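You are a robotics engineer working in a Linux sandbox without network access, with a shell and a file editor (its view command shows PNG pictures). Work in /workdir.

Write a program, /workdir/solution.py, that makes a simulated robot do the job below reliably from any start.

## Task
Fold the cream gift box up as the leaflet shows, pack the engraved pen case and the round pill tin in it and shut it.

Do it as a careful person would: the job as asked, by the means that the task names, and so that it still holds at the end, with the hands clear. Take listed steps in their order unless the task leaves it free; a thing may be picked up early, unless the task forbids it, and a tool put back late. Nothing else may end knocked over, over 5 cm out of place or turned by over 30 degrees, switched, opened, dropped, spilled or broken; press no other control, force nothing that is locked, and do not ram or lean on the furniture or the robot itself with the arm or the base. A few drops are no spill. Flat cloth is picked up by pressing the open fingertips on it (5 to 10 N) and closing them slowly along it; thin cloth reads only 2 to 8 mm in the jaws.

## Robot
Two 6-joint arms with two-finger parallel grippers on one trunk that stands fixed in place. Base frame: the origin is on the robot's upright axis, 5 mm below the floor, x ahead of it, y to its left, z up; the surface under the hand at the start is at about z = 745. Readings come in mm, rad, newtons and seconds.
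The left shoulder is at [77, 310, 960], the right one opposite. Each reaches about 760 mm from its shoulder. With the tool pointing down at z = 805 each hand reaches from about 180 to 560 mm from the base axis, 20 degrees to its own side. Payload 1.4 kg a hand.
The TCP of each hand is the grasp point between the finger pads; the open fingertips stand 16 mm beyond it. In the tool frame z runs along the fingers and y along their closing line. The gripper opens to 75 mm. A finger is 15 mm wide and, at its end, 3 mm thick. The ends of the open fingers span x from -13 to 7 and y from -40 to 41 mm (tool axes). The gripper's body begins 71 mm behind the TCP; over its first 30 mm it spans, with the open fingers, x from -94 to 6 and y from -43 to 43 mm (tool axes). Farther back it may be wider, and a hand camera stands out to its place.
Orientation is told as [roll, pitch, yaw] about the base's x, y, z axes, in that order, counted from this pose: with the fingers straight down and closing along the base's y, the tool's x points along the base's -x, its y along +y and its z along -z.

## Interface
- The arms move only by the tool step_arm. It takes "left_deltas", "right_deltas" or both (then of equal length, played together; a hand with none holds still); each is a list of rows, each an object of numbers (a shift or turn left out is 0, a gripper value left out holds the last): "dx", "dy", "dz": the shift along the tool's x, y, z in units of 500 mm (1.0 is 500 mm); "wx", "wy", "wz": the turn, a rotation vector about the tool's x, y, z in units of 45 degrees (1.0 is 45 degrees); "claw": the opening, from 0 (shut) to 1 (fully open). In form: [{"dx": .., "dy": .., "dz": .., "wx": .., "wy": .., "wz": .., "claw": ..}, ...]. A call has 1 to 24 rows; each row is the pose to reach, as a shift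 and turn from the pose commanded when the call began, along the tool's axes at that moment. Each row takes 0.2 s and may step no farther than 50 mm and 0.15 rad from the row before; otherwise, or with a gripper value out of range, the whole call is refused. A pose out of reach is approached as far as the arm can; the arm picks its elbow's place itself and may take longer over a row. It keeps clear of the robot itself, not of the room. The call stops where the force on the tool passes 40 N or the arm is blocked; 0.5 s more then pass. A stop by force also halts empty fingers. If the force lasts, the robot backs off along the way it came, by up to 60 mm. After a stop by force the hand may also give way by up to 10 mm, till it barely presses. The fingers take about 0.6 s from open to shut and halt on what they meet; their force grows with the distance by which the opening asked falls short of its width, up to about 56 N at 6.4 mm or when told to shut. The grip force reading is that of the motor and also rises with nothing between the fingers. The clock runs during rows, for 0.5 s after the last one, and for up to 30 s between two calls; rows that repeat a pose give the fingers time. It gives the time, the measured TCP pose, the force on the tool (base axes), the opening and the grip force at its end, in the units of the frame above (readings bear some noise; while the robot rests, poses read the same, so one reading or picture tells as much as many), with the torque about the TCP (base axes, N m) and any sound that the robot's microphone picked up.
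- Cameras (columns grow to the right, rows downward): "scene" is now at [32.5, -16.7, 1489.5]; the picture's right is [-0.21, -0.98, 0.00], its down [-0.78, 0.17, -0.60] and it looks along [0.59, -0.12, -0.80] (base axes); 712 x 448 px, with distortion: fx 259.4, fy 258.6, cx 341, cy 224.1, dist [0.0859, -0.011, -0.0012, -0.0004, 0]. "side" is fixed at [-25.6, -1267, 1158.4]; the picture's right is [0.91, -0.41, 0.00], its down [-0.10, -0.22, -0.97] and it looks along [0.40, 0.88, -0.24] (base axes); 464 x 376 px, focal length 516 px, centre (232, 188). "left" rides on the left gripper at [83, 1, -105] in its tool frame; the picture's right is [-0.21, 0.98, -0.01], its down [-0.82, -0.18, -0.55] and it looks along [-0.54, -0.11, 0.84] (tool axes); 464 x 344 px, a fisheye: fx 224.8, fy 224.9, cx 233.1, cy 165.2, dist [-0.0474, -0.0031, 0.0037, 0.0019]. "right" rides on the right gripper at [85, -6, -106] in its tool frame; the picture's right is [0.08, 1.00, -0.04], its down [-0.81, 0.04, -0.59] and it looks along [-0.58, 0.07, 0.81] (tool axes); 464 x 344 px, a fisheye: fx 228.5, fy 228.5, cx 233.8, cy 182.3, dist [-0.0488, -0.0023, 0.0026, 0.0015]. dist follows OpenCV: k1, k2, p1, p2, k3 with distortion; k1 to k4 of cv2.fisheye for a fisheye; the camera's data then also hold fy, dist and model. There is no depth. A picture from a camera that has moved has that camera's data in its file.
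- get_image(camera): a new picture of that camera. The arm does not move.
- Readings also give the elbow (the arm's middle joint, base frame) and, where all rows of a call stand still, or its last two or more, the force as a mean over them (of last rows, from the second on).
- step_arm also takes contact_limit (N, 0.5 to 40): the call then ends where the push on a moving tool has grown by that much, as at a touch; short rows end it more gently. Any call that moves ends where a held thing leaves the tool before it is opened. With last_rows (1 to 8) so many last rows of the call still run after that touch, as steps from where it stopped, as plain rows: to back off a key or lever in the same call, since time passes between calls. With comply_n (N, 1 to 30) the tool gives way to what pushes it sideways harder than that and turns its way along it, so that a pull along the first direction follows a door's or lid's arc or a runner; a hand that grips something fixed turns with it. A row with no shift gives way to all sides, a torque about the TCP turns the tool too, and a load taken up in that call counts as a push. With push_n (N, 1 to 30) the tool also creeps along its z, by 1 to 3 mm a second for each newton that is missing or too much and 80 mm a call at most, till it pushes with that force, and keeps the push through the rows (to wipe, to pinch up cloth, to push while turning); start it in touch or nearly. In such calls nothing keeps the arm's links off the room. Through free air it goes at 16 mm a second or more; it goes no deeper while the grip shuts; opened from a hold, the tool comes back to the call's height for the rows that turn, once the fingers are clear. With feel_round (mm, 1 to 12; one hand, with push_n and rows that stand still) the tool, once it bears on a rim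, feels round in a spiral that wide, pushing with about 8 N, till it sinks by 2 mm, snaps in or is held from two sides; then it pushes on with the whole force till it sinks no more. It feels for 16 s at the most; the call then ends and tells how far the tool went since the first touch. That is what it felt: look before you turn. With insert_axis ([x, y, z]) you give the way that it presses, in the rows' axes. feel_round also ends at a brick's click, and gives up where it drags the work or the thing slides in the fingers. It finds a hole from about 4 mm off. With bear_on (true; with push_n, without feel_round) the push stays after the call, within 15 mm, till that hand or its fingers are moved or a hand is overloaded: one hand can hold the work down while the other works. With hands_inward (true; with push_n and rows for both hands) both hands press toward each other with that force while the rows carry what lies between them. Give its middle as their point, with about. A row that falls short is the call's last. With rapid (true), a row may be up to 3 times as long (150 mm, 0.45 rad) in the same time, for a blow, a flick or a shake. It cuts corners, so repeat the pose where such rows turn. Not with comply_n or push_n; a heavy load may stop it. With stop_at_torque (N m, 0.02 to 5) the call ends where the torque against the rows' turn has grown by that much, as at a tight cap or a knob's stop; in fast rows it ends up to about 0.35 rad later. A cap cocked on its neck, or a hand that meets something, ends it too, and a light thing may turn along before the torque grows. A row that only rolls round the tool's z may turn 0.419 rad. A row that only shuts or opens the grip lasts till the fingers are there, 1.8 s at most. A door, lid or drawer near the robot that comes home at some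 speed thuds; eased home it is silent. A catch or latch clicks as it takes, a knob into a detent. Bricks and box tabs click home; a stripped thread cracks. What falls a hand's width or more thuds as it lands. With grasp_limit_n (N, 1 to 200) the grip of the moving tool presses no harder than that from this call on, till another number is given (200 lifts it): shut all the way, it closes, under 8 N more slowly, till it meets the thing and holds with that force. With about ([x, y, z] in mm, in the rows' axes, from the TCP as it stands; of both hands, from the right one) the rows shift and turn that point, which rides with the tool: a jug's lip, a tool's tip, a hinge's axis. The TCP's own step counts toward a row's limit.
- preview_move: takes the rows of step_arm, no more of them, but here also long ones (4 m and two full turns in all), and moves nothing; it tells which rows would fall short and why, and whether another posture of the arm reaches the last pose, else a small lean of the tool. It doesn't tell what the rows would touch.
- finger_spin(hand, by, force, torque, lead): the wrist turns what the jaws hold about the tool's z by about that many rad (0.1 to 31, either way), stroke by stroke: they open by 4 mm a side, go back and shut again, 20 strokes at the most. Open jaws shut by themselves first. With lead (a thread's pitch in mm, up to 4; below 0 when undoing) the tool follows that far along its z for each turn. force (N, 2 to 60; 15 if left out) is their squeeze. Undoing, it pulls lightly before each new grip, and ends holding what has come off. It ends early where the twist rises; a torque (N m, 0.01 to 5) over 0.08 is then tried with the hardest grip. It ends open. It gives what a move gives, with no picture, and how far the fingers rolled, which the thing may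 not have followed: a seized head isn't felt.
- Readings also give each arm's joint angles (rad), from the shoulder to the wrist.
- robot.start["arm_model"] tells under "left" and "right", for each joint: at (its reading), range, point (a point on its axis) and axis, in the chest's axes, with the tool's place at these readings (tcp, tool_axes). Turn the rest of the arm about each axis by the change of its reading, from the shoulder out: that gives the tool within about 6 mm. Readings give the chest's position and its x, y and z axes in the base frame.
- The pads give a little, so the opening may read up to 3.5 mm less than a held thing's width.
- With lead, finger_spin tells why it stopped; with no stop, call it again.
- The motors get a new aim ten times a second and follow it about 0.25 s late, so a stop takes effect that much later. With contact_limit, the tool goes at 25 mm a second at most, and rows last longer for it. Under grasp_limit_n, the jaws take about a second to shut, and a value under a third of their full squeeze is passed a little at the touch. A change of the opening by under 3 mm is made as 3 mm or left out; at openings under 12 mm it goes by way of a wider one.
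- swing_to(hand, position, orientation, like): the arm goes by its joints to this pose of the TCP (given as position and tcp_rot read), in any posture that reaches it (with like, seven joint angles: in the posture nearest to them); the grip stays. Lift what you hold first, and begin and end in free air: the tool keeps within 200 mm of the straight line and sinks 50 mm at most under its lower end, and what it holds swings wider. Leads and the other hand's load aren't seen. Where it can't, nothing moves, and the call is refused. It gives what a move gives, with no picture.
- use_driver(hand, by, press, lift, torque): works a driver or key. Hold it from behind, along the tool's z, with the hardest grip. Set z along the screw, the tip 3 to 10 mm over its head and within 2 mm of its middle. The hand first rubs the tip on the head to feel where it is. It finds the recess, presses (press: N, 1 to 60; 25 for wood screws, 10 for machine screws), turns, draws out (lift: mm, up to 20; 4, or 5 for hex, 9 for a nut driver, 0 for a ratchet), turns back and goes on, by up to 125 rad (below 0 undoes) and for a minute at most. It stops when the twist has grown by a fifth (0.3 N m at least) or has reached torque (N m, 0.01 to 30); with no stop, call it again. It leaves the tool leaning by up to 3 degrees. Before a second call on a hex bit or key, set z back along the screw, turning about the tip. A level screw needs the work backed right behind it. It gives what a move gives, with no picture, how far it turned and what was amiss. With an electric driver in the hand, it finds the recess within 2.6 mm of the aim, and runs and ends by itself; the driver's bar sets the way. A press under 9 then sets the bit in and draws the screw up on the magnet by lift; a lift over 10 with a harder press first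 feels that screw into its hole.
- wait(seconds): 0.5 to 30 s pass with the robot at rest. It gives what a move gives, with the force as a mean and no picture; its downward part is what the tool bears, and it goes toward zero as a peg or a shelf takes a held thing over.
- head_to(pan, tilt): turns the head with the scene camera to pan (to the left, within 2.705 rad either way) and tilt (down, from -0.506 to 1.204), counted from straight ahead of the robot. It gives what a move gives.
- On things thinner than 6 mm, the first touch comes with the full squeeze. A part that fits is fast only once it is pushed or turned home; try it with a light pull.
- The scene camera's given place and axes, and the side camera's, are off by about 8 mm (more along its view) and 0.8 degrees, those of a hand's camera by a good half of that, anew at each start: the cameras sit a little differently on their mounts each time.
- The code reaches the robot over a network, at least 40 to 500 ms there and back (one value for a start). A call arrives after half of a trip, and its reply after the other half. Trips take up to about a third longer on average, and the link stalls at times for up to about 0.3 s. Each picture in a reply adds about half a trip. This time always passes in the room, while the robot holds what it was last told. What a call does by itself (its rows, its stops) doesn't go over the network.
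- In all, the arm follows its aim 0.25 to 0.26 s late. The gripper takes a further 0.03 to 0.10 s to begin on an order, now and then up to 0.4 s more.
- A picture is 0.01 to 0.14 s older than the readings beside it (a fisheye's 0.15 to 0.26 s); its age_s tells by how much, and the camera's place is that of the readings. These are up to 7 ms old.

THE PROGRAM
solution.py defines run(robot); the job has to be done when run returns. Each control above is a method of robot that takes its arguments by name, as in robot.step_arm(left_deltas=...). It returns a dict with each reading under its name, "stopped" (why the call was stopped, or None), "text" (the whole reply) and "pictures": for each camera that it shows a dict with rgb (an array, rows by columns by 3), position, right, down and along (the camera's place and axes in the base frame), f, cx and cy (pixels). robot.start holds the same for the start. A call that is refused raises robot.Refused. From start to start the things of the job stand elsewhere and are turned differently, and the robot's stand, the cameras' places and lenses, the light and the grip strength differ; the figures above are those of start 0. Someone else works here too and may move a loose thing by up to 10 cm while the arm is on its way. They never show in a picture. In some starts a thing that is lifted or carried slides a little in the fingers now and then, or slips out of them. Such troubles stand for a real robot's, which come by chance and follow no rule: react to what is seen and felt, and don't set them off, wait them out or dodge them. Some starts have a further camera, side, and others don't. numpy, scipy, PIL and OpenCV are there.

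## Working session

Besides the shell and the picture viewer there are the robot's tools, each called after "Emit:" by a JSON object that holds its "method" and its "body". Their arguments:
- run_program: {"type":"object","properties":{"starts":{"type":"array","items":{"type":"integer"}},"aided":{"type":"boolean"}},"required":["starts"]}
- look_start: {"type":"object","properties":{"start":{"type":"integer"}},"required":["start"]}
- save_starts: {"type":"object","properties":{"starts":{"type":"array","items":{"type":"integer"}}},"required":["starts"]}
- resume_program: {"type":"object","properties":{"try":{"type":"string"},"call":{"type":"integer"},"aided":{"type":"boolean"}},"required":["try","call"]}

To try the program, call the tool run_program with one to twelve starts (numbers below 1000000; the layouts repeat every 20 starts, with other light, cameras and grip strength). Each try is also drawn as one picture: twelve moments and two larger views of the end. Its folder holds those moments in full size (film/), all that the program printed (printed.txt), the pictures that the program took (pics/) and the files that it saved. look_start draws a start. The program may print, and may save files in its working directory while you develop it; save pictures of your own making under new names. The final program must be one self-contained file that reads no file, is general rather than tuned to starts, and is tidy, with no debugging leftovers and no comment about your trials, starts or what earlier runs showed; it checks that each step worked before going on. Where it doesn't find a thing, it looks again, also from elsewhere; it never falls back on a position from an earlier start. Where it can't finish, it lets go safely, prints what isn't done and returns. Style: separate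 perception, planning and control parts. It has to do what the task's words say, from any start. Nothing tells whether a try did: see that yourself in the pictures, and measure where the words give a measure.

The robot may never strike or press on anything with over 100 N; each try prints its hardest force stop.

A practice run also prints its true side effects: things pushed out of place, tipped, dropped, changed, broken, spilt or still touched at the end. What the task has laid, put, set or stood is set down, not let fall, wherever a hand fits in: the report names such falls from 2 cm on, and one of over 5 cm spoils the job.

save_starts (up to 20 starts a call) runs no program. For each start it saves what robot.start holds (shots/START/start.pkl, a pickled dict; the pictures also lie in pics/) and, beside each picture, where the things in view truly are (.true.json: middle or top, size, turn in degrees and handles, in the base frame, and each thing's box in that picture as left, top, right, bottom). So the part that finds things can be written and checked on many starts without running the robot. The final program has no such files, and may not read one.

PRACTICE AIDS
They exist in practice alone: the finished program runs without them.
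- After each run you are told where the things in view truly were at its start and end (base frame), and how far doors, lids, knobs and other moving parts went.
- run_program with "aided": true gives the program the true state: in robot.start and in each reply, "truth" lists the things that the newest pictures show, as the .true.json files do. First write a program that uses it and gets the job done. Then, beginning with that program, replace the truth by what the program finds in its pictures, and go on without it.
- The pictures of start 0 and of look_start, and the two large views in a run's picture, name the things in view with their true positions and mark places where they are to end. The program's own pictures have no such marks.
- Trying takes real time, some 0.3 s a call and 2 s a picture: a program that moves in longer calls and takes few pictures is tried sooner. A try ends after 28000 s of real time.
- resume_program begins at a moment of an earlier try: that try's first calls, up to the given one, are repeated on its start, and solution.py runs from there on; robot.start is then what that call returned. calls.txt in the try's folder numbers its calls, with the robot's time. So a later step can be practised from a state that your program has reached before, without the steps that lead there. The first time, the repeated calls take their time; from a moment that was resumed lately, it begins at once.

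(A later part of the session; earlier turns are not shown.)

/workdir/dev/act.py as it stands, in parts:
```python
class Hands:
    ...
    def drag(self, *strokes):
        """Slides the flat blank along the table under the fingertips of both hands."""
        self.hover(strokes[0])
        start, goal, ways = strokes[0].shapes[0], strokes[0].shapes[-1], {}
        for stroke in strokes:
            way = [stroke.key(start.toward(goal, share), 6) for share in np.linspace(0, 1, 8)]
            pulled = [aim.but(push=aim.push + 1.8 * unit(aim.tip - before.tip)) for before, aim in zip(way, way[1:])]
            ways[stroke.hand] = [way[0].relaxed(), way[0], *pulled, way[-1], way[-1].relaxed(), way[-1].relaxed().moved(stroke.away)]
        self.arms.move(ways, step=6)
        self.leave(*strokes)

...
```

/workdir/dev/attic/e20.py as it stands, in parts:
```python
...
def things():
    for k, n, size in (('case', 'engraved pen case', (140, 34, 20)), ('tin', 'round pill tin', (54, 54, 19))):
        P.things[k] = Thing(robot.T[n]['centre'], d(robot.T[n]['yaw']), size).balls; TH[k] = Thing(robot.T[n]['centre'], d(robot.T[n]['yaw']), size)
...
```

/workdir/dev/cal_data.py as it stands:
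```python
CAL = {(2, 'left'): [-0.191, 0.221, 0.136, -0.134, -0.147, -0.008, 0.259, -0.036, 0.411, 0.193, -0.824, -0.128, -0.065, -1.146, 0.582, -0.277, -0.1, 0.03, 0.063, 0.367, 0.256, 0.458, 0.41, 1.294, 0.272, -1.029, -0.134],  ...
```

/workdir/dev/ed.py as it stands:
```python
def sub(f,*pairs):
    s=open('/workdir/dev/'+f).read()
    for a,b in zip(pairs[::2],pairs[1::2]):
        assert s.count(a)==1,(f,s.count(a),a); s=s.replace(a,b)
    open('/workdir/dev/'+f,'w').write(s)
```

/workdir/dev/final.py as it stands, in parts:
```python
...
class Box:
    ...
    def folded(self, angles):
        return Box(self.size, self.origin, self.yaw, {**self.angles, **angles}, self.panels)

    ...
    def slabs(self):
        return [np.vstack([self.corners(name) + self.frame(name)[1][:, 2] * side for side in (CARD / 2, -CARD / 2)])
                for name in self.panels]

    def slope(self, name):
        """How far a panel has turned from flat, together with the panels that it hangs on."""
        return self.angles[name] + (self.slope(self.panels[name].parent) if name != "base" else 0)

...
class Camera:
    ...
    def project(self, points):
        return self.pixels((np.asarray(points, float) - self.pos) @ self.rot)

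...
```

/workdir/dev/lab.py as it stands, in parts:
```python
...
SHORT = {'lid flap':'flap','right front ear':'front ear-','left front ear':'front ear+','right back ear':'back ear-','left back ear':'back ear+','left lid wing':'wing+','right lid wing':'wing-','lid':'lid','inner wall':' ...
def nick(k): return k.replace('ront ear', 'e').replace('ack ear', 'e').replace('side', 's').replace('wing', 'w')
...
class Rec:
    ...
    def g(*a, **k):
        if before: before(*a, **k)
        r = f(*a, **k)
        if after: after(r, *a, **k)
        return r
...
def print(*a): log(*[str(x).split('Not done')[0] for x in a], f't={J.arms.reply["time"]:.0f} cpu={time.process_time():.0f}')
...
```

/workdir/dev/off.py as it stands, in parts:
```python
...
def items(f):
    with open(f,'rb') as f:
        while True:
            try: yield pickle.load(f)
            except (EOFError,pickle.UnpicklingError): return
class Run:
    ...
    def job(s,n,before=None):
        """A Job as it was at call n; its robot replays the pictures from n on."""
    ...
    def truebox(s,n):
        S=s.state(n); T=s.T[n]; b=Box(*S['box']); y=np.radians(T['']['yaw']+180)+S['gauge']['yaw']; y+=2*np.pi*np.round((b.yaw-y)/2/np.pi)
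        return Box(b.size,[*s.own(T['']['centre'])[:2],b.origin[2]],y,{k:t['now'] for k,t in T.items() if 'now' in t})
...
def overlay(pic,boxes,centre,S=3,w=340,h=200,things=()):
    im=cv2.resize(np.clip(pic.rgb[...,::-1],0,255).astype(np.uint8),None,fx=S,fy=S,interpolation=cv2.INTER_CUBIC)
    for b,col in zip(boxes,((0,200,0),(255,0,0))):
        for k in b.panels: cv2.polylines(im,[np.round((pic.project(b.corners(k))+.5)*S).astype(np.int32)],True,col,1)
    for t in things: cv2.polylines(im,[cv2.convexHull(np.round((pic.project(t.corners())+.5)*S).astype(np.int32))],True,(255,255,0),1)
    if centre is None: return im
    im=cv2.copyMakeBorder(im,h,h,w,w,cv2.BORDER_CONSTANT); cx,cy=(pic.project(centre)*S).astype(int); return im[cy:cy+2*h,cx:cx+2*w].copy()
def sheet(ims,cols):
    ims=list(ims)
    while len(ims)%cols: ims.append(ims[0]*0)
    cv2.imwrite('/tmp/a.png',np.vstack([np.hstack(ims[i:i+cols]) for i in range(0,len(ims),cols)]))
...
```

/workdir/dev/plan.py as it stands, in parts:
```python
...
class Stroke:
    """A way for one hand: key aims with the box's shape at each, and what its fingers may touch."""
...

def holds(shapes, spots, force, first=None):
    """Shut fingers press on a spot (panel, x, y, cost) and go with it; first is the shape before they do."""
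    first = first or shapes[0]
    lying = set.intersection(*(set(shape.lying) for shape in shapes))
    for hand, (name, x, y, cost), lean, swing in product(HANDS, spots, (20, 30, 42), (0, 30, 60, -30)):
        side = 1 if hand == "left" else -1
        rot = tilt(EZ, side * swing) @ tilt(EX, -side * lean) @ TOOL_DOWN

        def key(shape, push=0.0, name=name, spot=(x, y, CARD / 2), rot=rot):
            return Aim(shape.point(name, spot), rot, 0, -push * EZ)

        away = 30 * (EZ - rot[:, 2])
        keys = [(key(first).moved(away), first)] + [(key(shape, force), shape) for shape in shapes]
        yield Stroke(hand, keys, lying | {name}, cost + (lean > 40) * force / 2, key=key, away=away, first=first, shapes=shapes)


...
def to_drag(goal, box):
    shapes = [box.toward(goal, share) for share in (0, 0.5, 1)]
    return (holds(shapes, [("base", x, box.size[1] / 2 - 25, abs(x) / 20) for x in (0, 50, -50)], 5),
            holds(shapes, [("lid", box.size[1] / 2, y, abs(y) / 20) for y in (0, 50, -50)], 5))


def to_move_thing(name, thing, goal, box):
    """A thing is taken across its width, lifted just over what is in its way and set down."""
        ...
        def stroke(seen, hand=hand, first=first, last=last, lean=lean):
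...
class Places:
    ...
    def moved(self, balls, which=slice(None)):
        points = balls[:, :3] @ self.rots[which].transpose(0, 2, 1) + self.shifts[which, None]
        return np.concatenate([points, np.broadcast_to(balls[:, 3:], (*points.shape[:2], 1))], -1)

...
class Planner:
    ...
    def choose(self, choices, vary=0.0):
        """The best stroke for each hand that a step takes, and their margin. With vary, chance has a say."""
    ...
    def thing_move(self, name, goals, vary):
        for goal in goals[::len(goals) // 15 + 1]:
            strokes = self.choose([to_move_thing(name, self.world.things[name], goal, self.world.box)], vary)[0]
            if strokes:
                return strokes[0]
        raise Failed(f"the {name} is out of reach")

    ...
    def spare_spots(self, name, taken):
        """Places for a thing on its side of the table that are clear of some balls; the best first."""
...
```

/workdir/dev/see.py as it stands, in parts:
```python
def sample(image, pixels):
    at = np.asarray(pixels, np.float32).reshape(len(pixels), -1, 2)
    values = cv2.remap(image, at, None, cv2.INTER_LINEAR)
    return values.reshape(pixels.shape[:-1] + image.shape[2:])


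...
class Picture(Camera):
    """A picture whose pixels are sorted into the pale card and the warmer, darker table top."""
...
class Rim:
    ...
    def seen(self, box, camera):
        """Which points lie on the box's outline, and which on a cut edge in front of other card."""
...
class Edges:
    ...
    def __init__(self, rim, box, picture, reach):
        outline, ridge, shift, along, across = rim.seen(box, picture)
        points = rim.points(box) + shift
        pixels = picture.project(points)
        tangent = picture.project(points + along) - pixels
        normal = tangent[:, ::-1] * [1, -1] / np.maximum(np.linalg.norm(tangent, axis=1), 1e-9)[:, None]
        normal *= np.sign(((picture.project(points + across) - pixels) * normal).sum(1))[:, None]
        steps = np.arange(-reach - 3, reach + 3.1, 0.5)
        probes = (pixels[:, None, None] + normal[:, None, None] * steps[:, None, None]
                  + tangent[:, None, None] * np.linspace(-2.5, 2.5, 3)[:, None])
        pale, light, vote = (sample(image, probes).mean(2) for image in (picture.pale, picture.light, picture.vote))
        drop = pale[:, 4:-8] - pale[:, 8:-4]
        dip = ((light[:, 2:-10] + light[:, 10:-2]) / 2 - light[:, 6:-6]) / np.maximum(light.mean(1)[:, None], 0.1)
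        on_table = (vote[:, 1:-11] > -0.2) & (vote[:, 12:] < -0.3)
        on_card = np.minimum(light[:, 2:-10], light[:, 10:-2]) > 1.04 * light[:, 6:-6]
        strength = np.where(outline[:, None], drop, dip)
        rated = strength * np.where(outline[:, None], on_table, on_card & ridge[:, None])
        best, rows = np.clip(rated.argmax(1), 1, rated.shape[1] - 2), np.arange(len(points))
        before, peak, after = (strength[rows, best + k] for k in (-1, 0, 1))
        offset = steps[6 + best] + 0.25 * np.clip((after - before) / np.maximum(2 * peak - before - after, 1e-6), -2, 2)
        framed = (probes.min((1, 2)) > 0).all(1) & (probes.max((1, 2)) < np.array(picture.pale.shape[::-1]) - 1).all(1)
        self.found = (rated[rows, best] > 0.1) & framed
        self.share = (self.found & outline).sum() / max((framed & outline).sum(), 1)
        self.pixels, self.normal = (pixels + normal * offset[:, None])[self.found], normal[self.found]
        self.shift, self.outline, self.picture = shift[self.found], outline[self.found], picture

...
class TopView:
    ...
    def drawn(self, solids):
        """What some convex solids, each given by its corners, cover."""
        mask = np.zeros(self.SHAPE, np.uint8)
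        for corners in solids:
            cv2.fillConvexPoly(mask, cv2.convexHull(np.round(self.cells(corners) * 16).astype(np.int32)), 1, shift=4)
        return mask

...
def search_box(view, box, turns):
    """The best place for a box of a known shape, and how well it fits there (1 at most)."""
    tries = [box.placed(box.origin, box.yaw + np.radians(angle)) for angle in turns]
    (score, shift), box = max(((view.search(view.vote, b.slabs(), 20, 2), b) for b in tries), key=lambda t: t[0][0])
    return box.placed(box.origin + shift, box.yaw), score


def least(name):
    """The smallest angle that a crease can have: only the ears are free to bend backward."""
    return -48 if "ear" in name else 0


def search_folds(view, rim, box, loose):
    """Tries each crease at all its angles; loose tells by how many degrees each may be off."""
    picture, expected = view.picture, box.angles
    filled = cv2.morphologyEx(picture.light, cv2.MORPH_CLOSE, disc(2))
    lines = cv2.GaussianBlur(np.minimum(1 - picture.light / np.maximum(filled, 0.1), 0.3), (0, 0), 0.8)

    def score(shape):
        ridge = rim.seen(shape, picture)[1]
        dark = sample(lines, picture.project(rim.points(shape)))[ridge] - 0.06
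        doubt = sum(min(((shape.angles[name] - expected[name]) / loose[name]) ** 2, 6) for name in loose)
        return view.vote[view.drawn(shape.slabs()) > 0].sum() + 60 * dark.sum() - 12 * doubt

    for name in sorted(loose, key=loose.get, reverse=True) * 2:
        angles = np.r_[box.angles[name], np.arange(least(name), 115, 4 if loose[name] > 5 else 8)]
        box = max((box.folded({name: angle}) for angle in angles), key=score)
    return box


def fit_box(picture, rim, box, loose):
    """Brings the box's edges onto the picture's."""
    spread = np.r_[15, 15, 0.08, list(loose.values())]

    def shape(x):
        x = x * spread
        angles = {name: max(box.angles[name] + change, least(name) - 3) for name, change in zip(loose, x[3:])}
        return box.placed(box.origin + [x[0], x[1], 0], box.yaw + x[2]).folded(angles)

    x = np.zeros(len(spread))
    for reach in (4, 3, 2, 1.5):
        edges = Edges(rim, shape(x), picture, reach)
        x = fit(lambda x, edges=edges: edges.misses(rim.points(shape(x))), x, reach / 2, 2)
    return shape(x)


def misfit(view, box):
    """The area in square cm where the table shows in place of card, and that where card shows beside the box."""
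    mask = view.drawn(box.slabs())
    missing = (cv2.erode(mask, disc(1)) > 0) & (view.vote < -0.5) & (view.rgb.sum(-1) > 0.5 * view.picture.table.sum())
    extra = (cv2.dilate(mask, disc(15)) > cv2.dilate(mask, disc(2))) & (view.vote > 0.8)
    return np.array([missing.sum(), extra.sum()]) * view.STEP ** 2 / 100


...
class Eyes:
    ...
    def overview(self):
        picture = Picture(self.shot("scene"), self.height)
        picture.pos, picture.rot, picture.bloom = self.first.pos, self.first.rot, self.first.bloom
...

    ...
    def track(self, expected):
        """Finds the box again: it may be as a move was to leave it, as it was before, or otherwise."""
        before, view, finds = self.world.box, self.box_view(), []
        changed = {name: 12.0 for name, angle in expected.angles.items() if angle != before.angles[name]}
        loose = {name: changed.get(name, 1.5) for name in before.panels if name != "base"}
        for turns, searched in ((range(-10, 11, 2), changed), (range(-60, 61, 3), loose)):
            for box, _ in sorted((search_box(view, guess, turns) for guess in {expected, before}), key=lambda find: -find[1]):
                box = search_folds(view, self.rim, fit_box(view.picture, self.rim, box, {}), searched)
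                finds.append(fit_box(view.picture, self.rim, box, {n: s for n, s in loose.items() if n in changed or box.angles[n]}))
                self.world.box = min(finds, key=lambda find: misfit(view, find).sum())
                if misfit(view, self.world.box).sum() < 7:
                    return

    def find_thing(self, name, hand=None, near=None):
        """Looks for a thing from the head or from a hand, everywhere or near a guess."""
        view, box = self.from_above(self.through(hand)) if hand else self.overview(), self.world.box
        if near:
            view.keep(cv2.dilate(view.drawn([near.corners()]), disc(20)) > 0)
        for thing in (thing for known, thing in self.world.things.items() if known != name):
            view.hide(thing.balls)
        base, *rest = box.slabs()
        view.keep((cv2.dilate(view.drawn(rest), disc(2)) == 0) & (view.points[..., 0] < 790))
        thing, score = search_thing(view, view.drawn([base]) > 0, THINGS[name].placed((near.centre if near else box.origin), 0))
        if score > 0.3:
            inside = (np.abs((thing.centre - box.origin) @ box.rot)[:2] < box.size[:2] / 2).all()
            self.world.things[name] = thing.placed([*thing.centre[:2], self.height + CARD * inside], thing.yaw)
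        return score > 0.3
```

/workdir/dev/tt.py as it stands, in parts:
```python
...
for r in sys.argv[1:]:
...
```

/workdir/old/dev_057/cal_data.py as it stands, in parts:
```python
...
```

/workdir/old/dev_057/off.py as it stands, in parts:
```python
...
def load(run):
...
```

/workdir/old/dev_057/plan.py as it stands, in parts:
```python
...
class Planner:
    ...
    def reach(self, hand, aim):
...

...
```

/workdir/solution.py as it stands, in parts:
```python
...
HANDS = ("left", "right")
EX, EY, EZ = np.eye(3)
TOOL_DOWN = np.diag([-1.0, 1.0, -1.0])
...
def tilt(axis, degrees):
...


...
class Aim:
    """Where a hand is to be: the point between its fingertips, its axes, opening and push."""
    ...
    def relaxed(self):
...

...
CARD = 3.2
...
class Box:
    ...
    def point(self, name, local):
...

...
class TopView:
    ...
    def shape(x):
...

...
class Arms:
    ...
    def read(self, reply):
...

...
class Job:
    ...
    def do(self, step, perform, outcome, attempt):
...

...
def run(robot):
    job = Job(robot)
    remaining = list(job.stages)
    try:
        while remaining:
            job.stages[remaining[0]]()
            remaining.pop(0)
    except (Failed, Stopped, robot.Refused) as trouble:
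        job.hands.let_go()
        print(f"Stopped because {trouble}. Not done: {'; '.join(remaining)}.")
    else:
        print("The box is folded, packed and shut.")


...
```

```bash
cd /workdir/dev && python - <<'E'
from ed import sub
sub('plan.py','''        for goal in goals[::len(goals) // 15 + 1]:
            strokes = self.choose([to_move_thing(name, self.world.things[name], goal, self.world.box)], vary)[0]
            if strokes:
                return strokes[0]
''','''        """A stroke to the first goal within reach, or else to a place from which a goal is within reach."""
        def way(start, goal):
            return self.choose([to_move_thing(name, start, goal, self.world.box)], vary)[0]

        def targets():
            yield from goals[::len(goals) // 15 + 1]
            yield from (stop for stop in self.spare_spots(name, self.world.box.balls) if goals and way(stop, goals[0]))

        for target in targets():
            strokes = way(self.world.things[name], target)
            if strokes:
                return strokes[0]
''',
'''def holds(shapes, spots, force, first=None):
    """Shut fingers press on a spot (panel, x, y, cost) and go with it; first is the shape before they do."""''',
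'''def drags(shapes, spots):
    """The ends of the finger pads press on a spot (panel, x, y, cost) and take it along."""
    for hand, (name, x, y, cost), spin, lean in product(HANDS, spots, range(-135, 136, 45), (0, 15, -15, 30, -30)):
        def key(shape, push=0.0, name=name, spot=(x, y, CARD / 2), rot=tilt(EZ, spin) @ tilt(EY, lean) @ TOOL_DOWN):
            return Aim(shape.point(name, spot) + EZ * 7 * abs(rot[2, 0]), rot, 14, -push * EZ)

        first, last = ((key(shape).moved(50 * EZ), shape) for shape in (shapes[0], shapes[-1]))
        yield Stroke(hand, [first, *((key(shape, 10), shape) for shape in shapes), last], shapes[0].lying,
                     cost + abs(lean) / 5, key=key, shapes=shapes)


def holds(shapes, spots, force, first=None):
    """Shut fingers press on a spot (panel, x, y, cost) and go with it; first is the shape before they do."""''',
'''    return (holds(shapes, [("base", x, box.size[1] / 2 - 25, abs(x) / 20) for x in (0, 50, -50)], 5),
            holds(shapes, [("lid", box.size[1] / 2, y, abs(y) / 20) for y in (0, 50, -50)], 5))''',
'''    return (drags(shapes, [("base", x, box.size[1] / 2 - 35, abs(x) / 20) for x in (0, 50, -50)]),
            drags(shapes, [("lid", box.size[1] / 2, y, abs(y) / 20) for y in (0, 50, -50)]))''',
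', key=key, away=away, first=first',', key=key, first=first')
sub('act.py','share), 6) for share','share), 10) for share','way[-1].relaxed().moved(stroke.away)]','stroke.aims[-1]]','aim.push + 1.8 * unit','aim.push + 3.5 * unit')
E
cat > res <<'E'
#!/bin/bash
# res run:start n [tweak.py]: builds solution.py for resume_program at call n
cd /workdir/dev; bash mk; python - "$@" <<'P'
exec(open('/workdir/dev/off.py').read())
R=Run(sys.argv[1]); n=int(sys.argv[2]); assert n in R.S, sorted(R.S)
open('/tmp/resume.py','w').write(f'\nRESUME={zlib.compress(pickle.dumps(R.S[n]))!r}\nRESUME_T={list(R.T[n].values())!r}\nRESUME_N={n}\n'); print(os.path.basename(R.dir),n)
P
bash mk lab.py /tmp/resume.py $3
E
bash mk; bash simall 4 7 9 18 19 2>&1 | sed 's/The box is folded, packed and shut.//; s/\[crease_top>none\] *//g; s/crease_top=. *//' | cut -c1-330; bash mk lab.py
```

```text
4: [lift:s->drag401,-11,-1] <pen case>305,-530> [lift:s+>372,87,-4] [turn:be+>356,47,-0] [turn:be->370,28,5] [fold:w+>404,80,-15] [fold:w->411,62,3] OK shut 533 calls 1441 s, cpu 14 
7: [rais:s+>drag323,52,-25] [lift:s->378,65,-23] [turn:fe+>377,93,-11] [turn:be+>336,-107,-17] <pen case>550,-390> [turn:be->375,60,-0] OK shut 510 calls 1395 s, cpu 15 
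9: [lift:s->376,111,-13] [turn:be+>348,67,-2] [turn:be->384,183,-6] [lift:w->392,209,-5] [raise_back>333,152,6] [fold:w+>368,-40,-10] [fold:w->367,143,11] OK shut 545 calls 1465 s, cpu 15 
18: [lift:s->396,91,-2] [turn:fe+>376,87,1] [turn:be+>329,92,1] [turn:be->375,84,1] OK shut 506 calls 1363 s, cpu 10 
19: [rais:s+>drag300,42,11] [lift:s->387,28,-17] [turn:fe+>340,38,-14] [turn:be->475,149,-37] [lift:inner>427,130,-21] [crease_top>341,-19,-20] [lift:w->486,227,-31] [raise_back>317,37,2] [fold:w+>428,180,-27] [fold:w->356,121,12] [shut>375,60,0] OK shut 566 calls 1553 s, cpu 18 
```

Emit:
{"method": "run_program", "body": {"starts": [2,5,7,17], "aided": true}}

```text
start 2: the program ran to its end; ended at 826 s after 297 calls; force stops 0; side effects: none; picture: runs/059_start2/film.png
truly, at the start (base frame, mm): cream gift box middle [381.0, 112.0, 740.0], turned -168.0 degrees; engraved pen case middle [459.0, -290.0, 749.0], turned 173.0 degrees; cream gift box inside top [381.0, 110.0, 742.0], turned -168.0 degrees; round pill tin middle [393.0, 386.0, 748.0], turned 4.0 degrees; cream gift box wall top middle [354.0, 241.0, 740.0], turned to -0.0 degrees (shut 90.0, open 0.0); cream gift box front wall middle [360.0, 215.0, 740.0], turned to -0.0 degrees (shut 90.0, open 0.0); cream gift box inner wall middle [349.0, 267.0, 740.0], turned to 0.0 degrees (shut 90.0, open 0.0); cream gift box left front ear middle [478.0, 242.0, 740.0], turned to -0.0 degrees (shut 90.0, open 0.0); cream gift box right front ear middle [240.0, 193.0, 740.0], turned to -0.0 degrees (shut 90.0, open 0.0); cream gift box left side middle [500.0, 136.0, 740.0], turned to 0.0 degrees (shut 90.0, open 0.0); cream gift box right side middle [262.0, 88.0, 740.0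], turned to 0.0 degrees (shut 90.0, open 0.0); cream gift box back wall middle [402.0, 9.0, 740.0], turned to -0.0 degrees (shut 90.0, open 0.0); cream gift box left back ear middle [521.0, 34.0, 740.0], turned to 0.0 degrees (shut 90.0, open 0.0); cream gift box right back ear middle [283.0, -15.0, 740.0], turned to 0.0 degrees (shut 90.0, open 0.0); cream gift box lid flap middle [441.0, -182.0, 740.0], turned to 0.0 degrees (shut 90.0, open 0.0); cream gift box lid middle [422.0, -89.0, 740.0], turned to 0.0 degrees (shut 90.0, open 0.0)
truly, at the end (base frame, mm): cream gift box middle [385.0, 109.0, 740.0], turned 179.0 degrees; engraved pen case middle [459.0, -290.0, 749.0], turned 173.0 degrees; cream gift box inside top [385.0, 107.0, 742.0], turned 179.0 degrees; round pill tin middle [393.0, 386.0, 748.0], turned 4.0 degrees; cream gift box inner wall middle [389.0, 267.0, 740.0], turned to 0.0 degrees (shut 90.0, open 0.0); cream gift box wall top middle [388.0, 241.0, 740.0], turned to -0.0 degrees (shut 90.0, open 0.0); cream gift box left front ear middle [460.0, 185.0, 768.0], turned to 90.3 degrees (shut 90.0, open 0.0); cream gift box right front ear middle [314.0, 188.0, 768.0], turned to 90.8 degrees (shut 90.0, open 0.0); cream gift box front wall middle [387.0, 214.0, 740.0], turned to 0.1 degrees (shut 90.0, open 0.0); cream gift box lid flap middle [378.0, -191.0, 740.0], turned to 0.0 degrees (shut 90.0, open 0.0)
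truly, parts that move: cream gift box wall top turns from 90 (shut) to 0 (open) degrees: -0 at the start, -0 to -0 on the way, -0 at the end; cream gift box front wall turns from 90 (shut) to 0 (open) degrees: -0 at the start, -0 to 0.1 on the way, 0.1 at the end; cream gift box inner wall turns from 90 (shut) to 0 (open) degrees: 0 at the start, 0 to 0 on the way, 0 at the end; cream gift box left front ear turns from 90 (shut) to 0 (open) degrees: -0 at the start, -6.9 to 156.5 on the way, 90.3 at the end; cream gift box right front ear turns from 90 (shut) to 0 (open) degrees: -0 at the start, -7.4 to 157.2 on the way, 90.8 at the end; cream gift box left side turns from 90 (shut) to 0 (open) degrees: 0 at the start, 0 to 137.8 on the way, 80.1 at the end; cream gift box right side turns from 90 (shut) to 0 (open) degrees: 0 at the start, 0 to 138 on the way, 80 at the end; cream gift box back wall turns from 90 (shut) to 0 (open) degrees: -0 at the start, -0.6 to 0.3 on the way, -0.5 at the end

start 5: the program ran to its end; ended at 1114 s after 453 calls; force stops 0; side effects: none; picture: runs/059_start5/film.png
truly, at the start (base frame, mm): cream gift box middle [483.0, 115.0, 744.0], turned -178.0 degrees; engraved pen case middle [570.0, -352.0, 753.0], turned -76.0 degrees; cream gift box inside top [483.0, 113.0, 746.0], turned -178.0 degrees; round pill tin middle [433.0, 456.0, 753.0], turned 110.0 degrees; cream gift box right back ear middle [364.0, -2.0, 744.0], turned to 0.0 degrees (shut 90.0, open 0.0); cream gift box right lid wing middle [377.0, -114.0, 744.0], turned to 0.0 degrees (shut 90.0, open 0.0); cream gift box right side middle [361.0, 112.0, 744.0], turned to 0.0 degrees (shut 90.0, open 0.0); cream gift box right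 front ear middle [358.0, 225.0, 744.0], turned to -0.0 degrees (shut 90.0, open 0.0); cream gift box back wall middle [486.0, 1.0, 744.0], turned to -0.0 degrees (shut 90.0, open 0.0); cream gift box lid middle [489.0, -108.0, 744.0], turned to 0.0 degrees (shut 90.0, open 0.0); cream gift box front wall middle [480.0, 229.0, 744.0], turned to -0.0 degrees (shut 90.0, open 0.0); cream gift box wall top middle [479.0, 258.0, 744.0], turned to -0.0 degrees (shut 90.0, open 0.0); cream gift box lid flap middle [492.0, -212.0, 744.0], turned to 0.0 degrees (shut 90.0, open 0.0); cream gift box inner wall middle [478.0, 287.0, 744.0], turned to -0.0 degrees (shut 90.0, open 0.0); cream gift box left lid wing middle [600.0, -108.0, 744.0], turned to 0.0 degrees (shut 90.0, open 0.0); cream gift box left back ear middle [608.0, 5.0, 744.0], turned to 0.0 degrees (shut 90.0, open 0.0)
truly, at the end (base frame, mm): cream gift box middle [376.0, 72.0, 744.0], turned -179.0 degrees; engraved pen case middle [570.0, -352.0, 753.0], turned -76.0 degrees; cream gift box inside top [376.0, 70.0, 746.0], turned -179.0 degrees; round pill tin middle [433.0, 456.0, 753.0], turned 110.0 degrees; cream gift box inner wall middle [372.0, 244.0, 744.0], turned to 0.1 degrees (shut 90.0, open 0.0); cream gift box lid flap middle [383.0, -255.0, 744.0], turned to 0.0 degrees (shut 90.0, open 0.0); cream gift box wall top middle [372.0, 215.0, 744.0], turned to -0.1 degrees (shut 90.0, open 0.0); cream gift box left front ear middle [443.0, 159.0, 773.0], turned to 89.4 degrees (shut 90.0, open 0.0); cream gift box front wall middle [373.0, 186.0, 744.0], turned to 0.1 degrees (shut 90.0, open 0.0); cream gift box right front ear middle [304.0, 155.0, 773.0], turned to 89.9 degrees (shut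 90.0, open 0.0)
truly, parts that move: cream gift box right back ear turns from 90 (shut) to 0 (open) degrees: 0 at the start, -16.1 to 156.8 on the way, 90 at the end; cream gift box right lid wing turns from 90 (shut) to 0 (open) degrees: 0 at the start, 0 to 0 on the way, 0 at the end; cream gift box right side turns from 90 (shut) to 0 (open) degrees: 0 at the start, 0 to 141.9 on the way, 84 at the end; cream gift box right front ear turns from 90 (shut) to 0 (open) degrees: -0 at the start, -16.1 to 157 on the way, 89.9 at the end; cream gift box back wall turns from 90 (shut) to 0 (open) degrees: -0 at the start, -1.3 to 0.4 on the way, -0.2 at the end; cream gift box lid turns from 90 (shut) to 0 (open) degrees: 0 at the start, -0.1 to 1 on the way, 0.1 at the end; cream gift box front wall turns from 90 (shut) to 0 (open) degrees: -0 at the start, -0 to 0.4 on the way, 0.1 at the end; cream gift box wall top turns from 90 (shut) to 0 (open) degrees: -0 at the start, -0.1 to -0 on the way, -0.1 at the end

start 7: the program ran to its end; ended at 778 s after 306 calls; force stops 0; side effects: none; picture: runs/059_start7/film.png
truly, at the start (base frame, mm): cream gift box middle [360.0, 168.0, 750.0], turned 171.0 degrees; engraved pen case middle [490.0, -247.0, 759.0], turned 24.0 degrees; cream gift box inside top [360.0, 166.0, 752.0], turned 171.0 degrees; round pill tin middle [209.0, 352.0, 759.0], turned 171.0 degrees; cream gift box right front ear middle [262.0, 291.0, 750.0], turned to -0.0 degrees (shut 90.0, open 0.0); cream gift box front wall middle [378.0, 275.0, 750.0], turned to -0.0 degrees (shut 90.0, open 0.0); cream gift box right side middle [245.0, 186.0, 750.0], turned to 0.0 degrees (shut 90.0, open 0.0); cream gift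 box wall top middle [383.0, 305.0, 750.0], turned to -0.0 degrees (shut 90.0, open 0.0); cream gift box inner wall middle [387.0, 334.0, 750.0], turned to -0.0 degrees (shut 90.0, open 0.0); cream gift box right back ear middle [228.0, 80.0, 750.0], turned to 0.0 degrees (shut 90.0, open 0.0); cream gift box left front ear middle [493.0, 253.0, 750.0], turned to -0.0 degrees (shut 90.0, open 0.0); cream gift box back wall middle [343.0, 60.0, 750.0], turned to -0.0 degrees (shut 90.0, open 0.0); cream gift box left side middle [476.0, 149.0, 750.0], turned to 0.0 degrees (shut 90.0, open 0.0); cream gift box lid flap middle [310.0, -139.0, 750.0], turned to 0.0 degrees (shut 90.0, open 0.0); cream gift box left back ear middle [458.0, 43.0, 750.0], turned to 0.0 degrees (shut 90.0, open 0.0); cream gift box right lid wing middle [220.0, -28.0, 750.0], turned to 0.0 degrees (shut 90.0, open 0.0)
truly, at the end (base frame, mm): cream gift box middle [365.0, 60.0, 751.0], turned 161.0 degrees; engraved pen case middle [490.0, -247.0, 759.0], turned 24.0 degrees; cream gift box inside top [365.0, 59.0, 752.0], turned 161.0 degrees; round pill tin middle [209.0, 352.0, 759.0], turned 171.0 degrees; cream gift box inner wall middle [421.0, 220.0, 751.0], turned to 0.0 degrees (shut 90.0, open 0.0); cream gift box right front ear middle [329.0, 156.0, 781.0], turned to 90.4 degrees (shut 90.0, open 0.0); cream gift box wall top middle [412.0, 192.0, 751.0], turned to 0.0 degrees (shut 90.0, open 0.0); cream gift box lid flap middle [262.0, -233.0, 751.0], turned to 0.0 degrees (shut 90.0, open 0.0); cream gift box front wall middle [401.0, 163.0, 751.0], turned to 0.2 degrees (shut 90.0, open 0.0); cream gift box left lid wing middle [394.0, -178.0, 751.0], turned to 0.1 degrees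 (shut 90.0, open 0.0)
truly, parts that move: cream gift box right front ear turns from 90 (shut) to 0 (open) degrees: -0 at the start, -19 to 157.3 on the way, 90.4 at the end; cream gift box front wall turns from 90 (shut) to 0 (open) degrees: -0 at the start, -0 to 0.2 on the way, 0.2 at the end; cream gift box right side turns from 90 (shut) to 0 (open) degrees: 0 at the start, 0 to 143.1 on the way, 82.2 at the end; cream gift box wall top turns from 90 (shut) to 0 (open) degrees: -0 at the start, -0 to -0 on the way, 0 at the end; cream gift box inner wall turns from 90 (shut) to 0 (open) degrees: -0 at the start, -0 to -0 on the way, 0 at the end; cream gift box right back ear turns from 90 (shut) to 0 (open) degrees: 0 at the start, -18.9 to 0 on the way, -6.4 at the end; cream gift box left front ear turns from 90 (shut) to 0 (open) degrees: -0 at the start, -7.2 to 148.4 on the way, 85.7 at the end; cream gift box back wall turns from 90 (shut) to 0 (open) degrees: -0 at the start, -1.6 to 1 on the way, -1 at the end

start 17: the program ran to its end; ended at 606 s after 268 calls; force stops 0; side effects: none; picture: runs/059_start17/film.png
truly, at the start (base frame, mm): cream gift box middle [424.0, 104.0, 737.0], turned 24.0 degrees; engraved pen case middle [435.0, -277.0, 746.0], turned -1.0 degrees; cream gift box inside top [423.0, 106.0, 739.0], turned 24.0 degrees; round pill tin middle [569.0, 345.0, 746.0], turned -81.0 degrees; cream gift box left front ear middle [351.0, -51.0, 737.0], turned to -0.0 degrees (shut 90.0, open 0.0); cream gift box left side middle [305.0, 51.0, 737.0], turned to 0.0 degrees (shut 90.0, open 0.0); cream gift box wall top middle [481.0, -24.0, 737.0], turned to -0.0 degrees (shut 90.0, open 0.0);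 cream gift box inner wall middle [493.0, -51.0, 737.0], turned to -0.0 degrees (shut 90.0, open 0.0); cream gift box lid flap middle [294.0, 394.0, 737.0], turned to 0.0 degrees (shut 90.0, open 0.0); cream gift box front wall middle [469.0, 3.0, 737.0], turned to -0.0 degrees (shut 90.0, open 0.0); cream gift box left back ear middle [261.0, 152.0, 737.0], turned to 0.0 degrees (shut 90.0, open 0.0); cream gift box lid middle [336.0, 302.0, 737.0], turned to -0.0 degrees (shut 90.0, open 0.0); cream gift box left lid wing middle [225.0, 256.0, 737.0], turned to 0.0 degrees (shut 90.0, open 0.0); cream gift box right lid wing middle [443.0, 354.0, 737.0], turned to 0.0 degrees (shut 90.0, open 0.0); cream gift box back wall middle [379.0, 205.0, 737.0], turned to -0.0 degrees (shut 90.0, open 0.0); cream gift box right front ear middle [588.0, 56.0, 737.0], turned to -0.0 degrees (shut 90.0, open 0.0)
truly, at the end (base frame, mm): cream gift box middle [423.0, 105.0, 737.0], turned 24.0 degrees; engraved pen case middle [435.0, -277.0, 746.0], turned -1.0 degrees; cream gift box inside top [423.0, 106.0, 739.0], turned 24.0 degrees; round pill tin middle [569.0, 345.0, 746.0], turned -81.0 degrees; cream gift box right lid wing middle [444.0, 354.0, 737.0], turned to 0.0 degrees (shut 90.0, open 0.0); cream gift box lid flap middle [296.0, 395.0, 737.0], turned to 0.0 degrees (shut 90.0, open 0.0); cream gift box right back ear middle [478.0, 249.0, 763.0], turned to -1.0 degrees (shut 90.0, open 0.0); cream gift box lid middle [336.0, 302.0, 737.0], turned to 0.0 degrees (shut 90.0, open 0.0); cream gift box back wall middle [379.0, 206.0, 737.0], turned to -0.0 degrees (shut 90.0, open 0.0); cream gift box left lid wing middle [226.0, 257.0, 737.0], turned to 0.0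 degrees (shut 90.0, open 0.0); cream gift box left back ear middle [280.0, 162.0, 763.0], turned to -0.9 degrees (shut 90.0, open 0.0)
truly, parts that move: cream gift box left front ear turns from 90 (shut) to 0 (open) degrees: -0 at the start, -11.1 to 156.4 on the way, 89.4 at the end; cream gift box left side turns from 90 (shut) to 0 (open) degrees: 0 at the start, 0 to 139.9 on the way, 80.3 at the end; cream gift box wall top turns from 90 (shut) to 0 (open) degrees: -0 at the start, -0 to -0 on the way, -0 at the end; cream gift box inner wall turns from 90 (shut) to 0 (open) degrees: -0 at the start, -0 to -0 on the way, -0 at the end; cream gift box lid flap turns from 90 (shut) to 0 (open) degrees: 0 at the start, 0 to 0 on the way, 0 at the end; cream gift box front wall turns from 90 (shut) to 0 (open) degrees: -0 at the start, -0 to -0 on the way, 0 at the end; cream gift box left back ear turns from 90 (shut) to 0 (open) degrees: 0 at the start, -11.1 to 0 on the way, -0.9 at the end; cream gift box lid turns from 90 (shut) to 0 (open) degrees: -0 at the start, -0 to 0.5 on the way, 0 at the end
```

```bash
cd /workdir/dev && bash out 4
```

```text
== 059_start2
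0.93 0.54 cal [196.9 163.6 46.8] [377.3 116 738.8] 12 99496687799699677767877998777 #103 see case [9 -2] see tin [-3 2] 
lift:s+ l25 -> s+=13^37 #123
rais:s+ l14/25 -> s+=80^138~83 #151
lift:s- l16 -> s-=14^37 #168
rais:s- r10/25 -> s-=80^138~77 #194
turn:fe+ l25/25 -> fe+=90^156 #211
[turn:fe->383,114,-1] -> s-=77 #223
turn:fe- l25/25 -> s-=80~76 fe-=91^157~3 #241
turn:fe- l25/25 STOP#249(the card is not between the fingers) -> fe-=91~3 #259
turn:fe- l25/25 STOP#267(the card is not between the fingers) -> fe-=91~3 #277
turn:fe- l21/25 STOP#285(the card is not between the fingers) -> fe-=91~3 #295
Stopped because the front ear- doesn't stay in t=826 cpu=23
== 059_start5
0.98 0.56 cal [192.4 176.1 52 ] [492.1 114.9 742.2] 2 95969898998666798569698986897 #100 see case [8 -2] see tin [-4 -1] 
lift:s- l25 -> s-=11^32 #119
rais:s- r25/25 -> s-=83^142~69 fe-=-4~0 be-=-4~0 #146
rais:s- r25/25 -> s-=83^140~69 #169
rais:s- r25/25 -> s-=84^141~69 #192
rais:s- r25/25 -> s-=84^141~69 #215
rais:s- r25/25 -> s-=84^141~69 #238
[lift:s+>393,89,-3] -> s-=68^84 #250
lift:s+ l25 -> s+=14^39 #269
rais:s+ l11/25 -> s+=84^141 at 402,97,-2 #303
turn:fe+ l25/25 -> fe+=90^156 #320
turn:fe- l24/25 -> s-=84~70 fe-=90^157 #338
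[turn:be+>376,9,-3] -> #350
turn:be+ r25/25 -> be+=90^156 #367
[turn:be->388,73,1] -> #379
turn:be- l20/25 -> be-=90^157~2 #397
turn:be- l22/25 STOP#405(the card is not between the fingers) -> be-=90~2 #415
turn:be- l22/25 STOP#423(the card is not between the fingers) -> be-=90~2 #433
turn:be- l22/25 STOP#441(the card is not between the fingers) -> be-=90~2 #451
Stopped because the back ear- doesn't stay in t=1114 cpu=31
== 059_start7
0.94 0.57 cal [180.8 164.6 54.1] [363.2 173.2 745.5] -8 99676767879867998967989798789 #101 see case [4 -1] see tin [-1 0] 
lift:s+ l25 -> s+=13^38 #120
[rais:s+>drag327,45,-26] -> at 326,77,-17 #131
rais:s+ r20/25 -> s+=82^138 #160
[lift:s->376,66,-20] -> #170
lift:s- l22 -> s-=13^38 #189
rais:s- l12/13 -> s-=82^143~79 fe-=-6~0 be-=-6~0 #217
turn:fe+ l12/25 -> fe+=86^148 #235
turn:fe- l25/25 -> fe-=90^157~1 #253
turn:fe- l25/25 STOP#261(the card is not between the fingers) -> fe-=90~1 #270
turn:fe- l25/25 STOP#278(the card is not between the fingers) -> fe-=90~1 #287
turn:fe- l25/25 STOP#295(the card is not between the fingers) -> fe-=90~1 #304
Stopped because the front ear- doesn't stay in t=778 cpu=27
== 059_start17
0.56 0.77 cal [207 168.2 53.4] [427.6 104.5 737 ] 204 76567774974756655866899697957 #100 see case [1 -5] see tin [1 -3] 
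lift:s+ l25 -> s+=15^36 #118
rais:s+ r25/25 -> s+=80^140~72 #144
lift:s- l16 -> s-=15^35 #162
rais:s- l19/25 -> s-=81^138 #193
turn:fe+ r25/25 -> fe+=89^156~2 #212
turn:fe+ r25/25 STOP#220(the card is not between the fingers) -> fe+=89~3 #230
turn:fe+ r25/25 STOP#238(the card is not between the fingers) -> fe+=89~3 #248
turn:fe+ r25/25 STOP#256(the card is not between the fingers) -> fe+=89~3 #266
Stopped because the front ear+ doesn't stay in t=606 cpu=22
```

```bash
cd /workdir/dev && cat > /tmp/v.py <<'E'
exec(open('/workdir/dev/off.py').read())
ims=[]
for r,n in (('059:5',146),('059:5',397),('059:17',212),('059:7',253)):
    R=Run(r); J=R.job(n); v=J.eyes.overview(); tb=R.truebox(n)
    ims.append(overlay(v.picture,[],tb.origin+[0,0,20],4,230,170))
sheet(ims,4)
E
python /tmp/v.py
```

```text
(no output)
```

View /tmp/a.png

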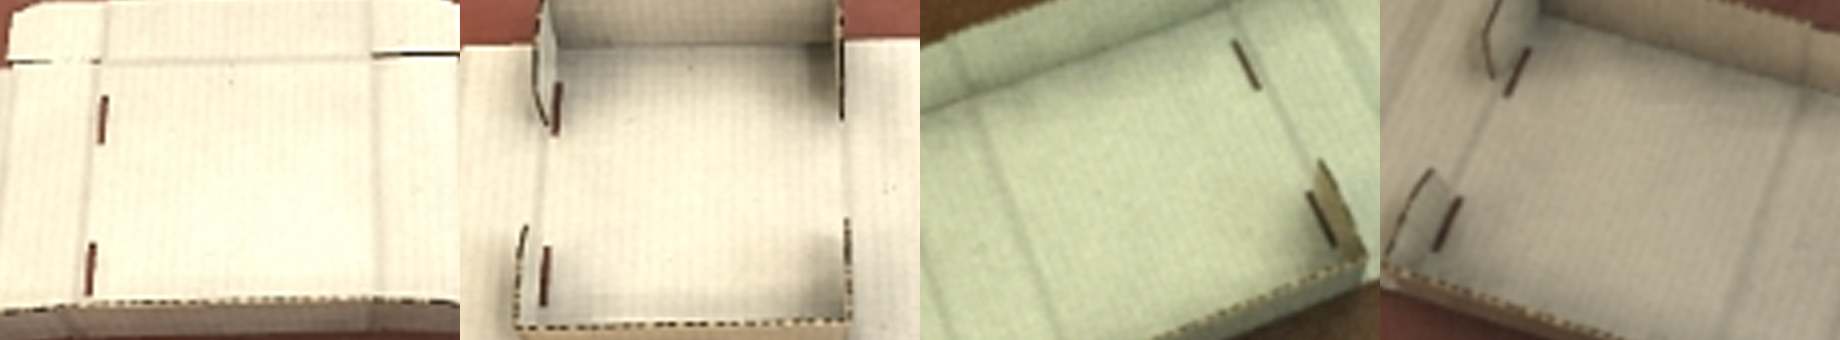

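```bash
cd /workdir/dev && python - <<'E'
from ed import sub
s=open('see.py').read()
a=s.index('def search_folds('); b=s.index('def fit_box(')
s=s[:a]+'''def likeness(view, rim, box):
    """How well a shape covers the card in a picture, and has its cut edges where card turns dark."""
    picture, (_, ridge, _, _, across) = view.picture, rim.seen(box, view.picture)
    points = rim.points(box)[ridge]
    edge, behind = (sample(picture.smooth, picture.project(np.vstack([p, box.origin]))).sum(-1) + 1
                    for p in (points, points + 7 * across[ridge]))
    return view.vote[view.drawn(box.slabs()) > 0].sum() + 60 * (np.clip(1 - edge / behind, 0, 0.3) - 0.07).sum()


def search_folds(box, loose, score):
    """Tries each crease at all its angles, the loosest first and in the finest steps."""
    for name in sorted(loose, key=loose.get, reverse=True) * 2:
        angles = np.r_[box.angles[name], np.arange(least(name), 115, 4 if loose[name] > 5 else 8)]
        box = max((box.folded({name: angle}) for angle in angles), key=score)
    return box


'''+s[b:]
a=s.index('        for turns, searched in'); b=s.index('    def find_thing(')
s=s[:a]+'''
        def score(box):
            misses = np.array([[(box.angles[name] - guess.angles[name]) / spread for name, spread in loose.items()]
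                               for guess in (expected, before)])
            return likeness(view, self.rim, box) - 12 * np.minimum(misses ** 2 + [[0], [0.7]], 6).min(0).sum()

        for turns, searched in ((range(-10, 11, 2), changed), (range(-60, 61, 3), loose)):
            for guess in {expected, before}:
                box = search_folds(fit_box(view.picture, self.rim, search_box(view, guess, turns)[0], {}), searched, score)
                finds.append(fit_box(view.picture, self.rim, box, {n: s for n, s in loose.items() if n in changed or box.angles[n]}))
            self.world.box = max(finds, key=score)
            if misfit(view, self.world.box).sum() < 7:
                return

'''+s[b:]
open('see.py','w').write(s)
sub('see.py','np.minimum(light[:, 2:-10], light[:, 10:-2]) > 1.04 * light[:, 6:-6]','light[:, 10:-2] > 1.06 * light[:, 6:-6]')
E
bash mk lab.py; python tt.py 059:2 059:5 059:7 059:17 058:2 058:5 058:7 058:17
cat > /tmp/t2.py <<'E'
exec(open('/workdir/dev/off.py').read())
R=Run('058:2'); l=pickle.load(open('/workdir/dev/looks2.pkl','rb')); rng=np.random.default_rng(0); E=[]
for i,(r,n,pic,T,q) in enumerate(l):
    J=R.job(103); T={SHORT.get(k,k):t for k,t in T.items()}; R.T[103]=T; t=R.truebox(103); t=t.folded({k:0 for k,a in t.angles.items() if abs(a)<2}); J.eyes.shot=lambda c:pic; J.eyes.first=Picture(pic,745)
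    for h in HANDS: J.arms.q[h]=np.array(q[h]) if len(q[h])==6 else np.delete(q[h],2)
    J.world.things={}; J.world.box=t; J.eyes.track(t.folded({k:a+rng.normal()*5 for k,a in t.angles.items() if a})); g=J.world.box
    bad=[f'{nick(k)}={a:.0f}~{g.angles[k]:.0f}' for k,a in t.angles.items() if abs(t.slope(k)-g.slope(k))>10 and ('ear' not in k and 'wing' not in k or abs(a-g.angles[k])>10)]
    if bad: print(i,*bad,end=' | ')
E
python /tmp/t2.py
```

```text
059:2 | 11 | 0.7s
059:5 | 19 | 0.6s | #250 s-=68~84 | #338 s-=84~69
059:7 | 12 | 0.7s | #217 fe-=-6~0 be-=-6~0
059:17 | 9 | 0.8s
058:2 | 19 | 0.7s
058:5 | 8 | 1.0s | #158 be-=-45~0
058:7 | 17 | 0.7s | #174 fe+=-25~96 | #253 fe-=-27~0 be-=-33~0
058:17 | 10 | 1.2s | #245 fe-=-10~0 be-=-7~0
3 fe+=82~95 fe-=79~94 | 21 fe-=92~76 | 26 inner=98~104 | 32 fe+=90~100 | 34 top=82~91 inner=98~98 | 36 inner=96~109 back=74~61 lid=57~49 flap=101~106 | 40 inner=98~104 | 43 top=82~26 inner=97~89 back=80~56 lid=46~41 flap=61~57 | 44 w+=100~112 | 
```

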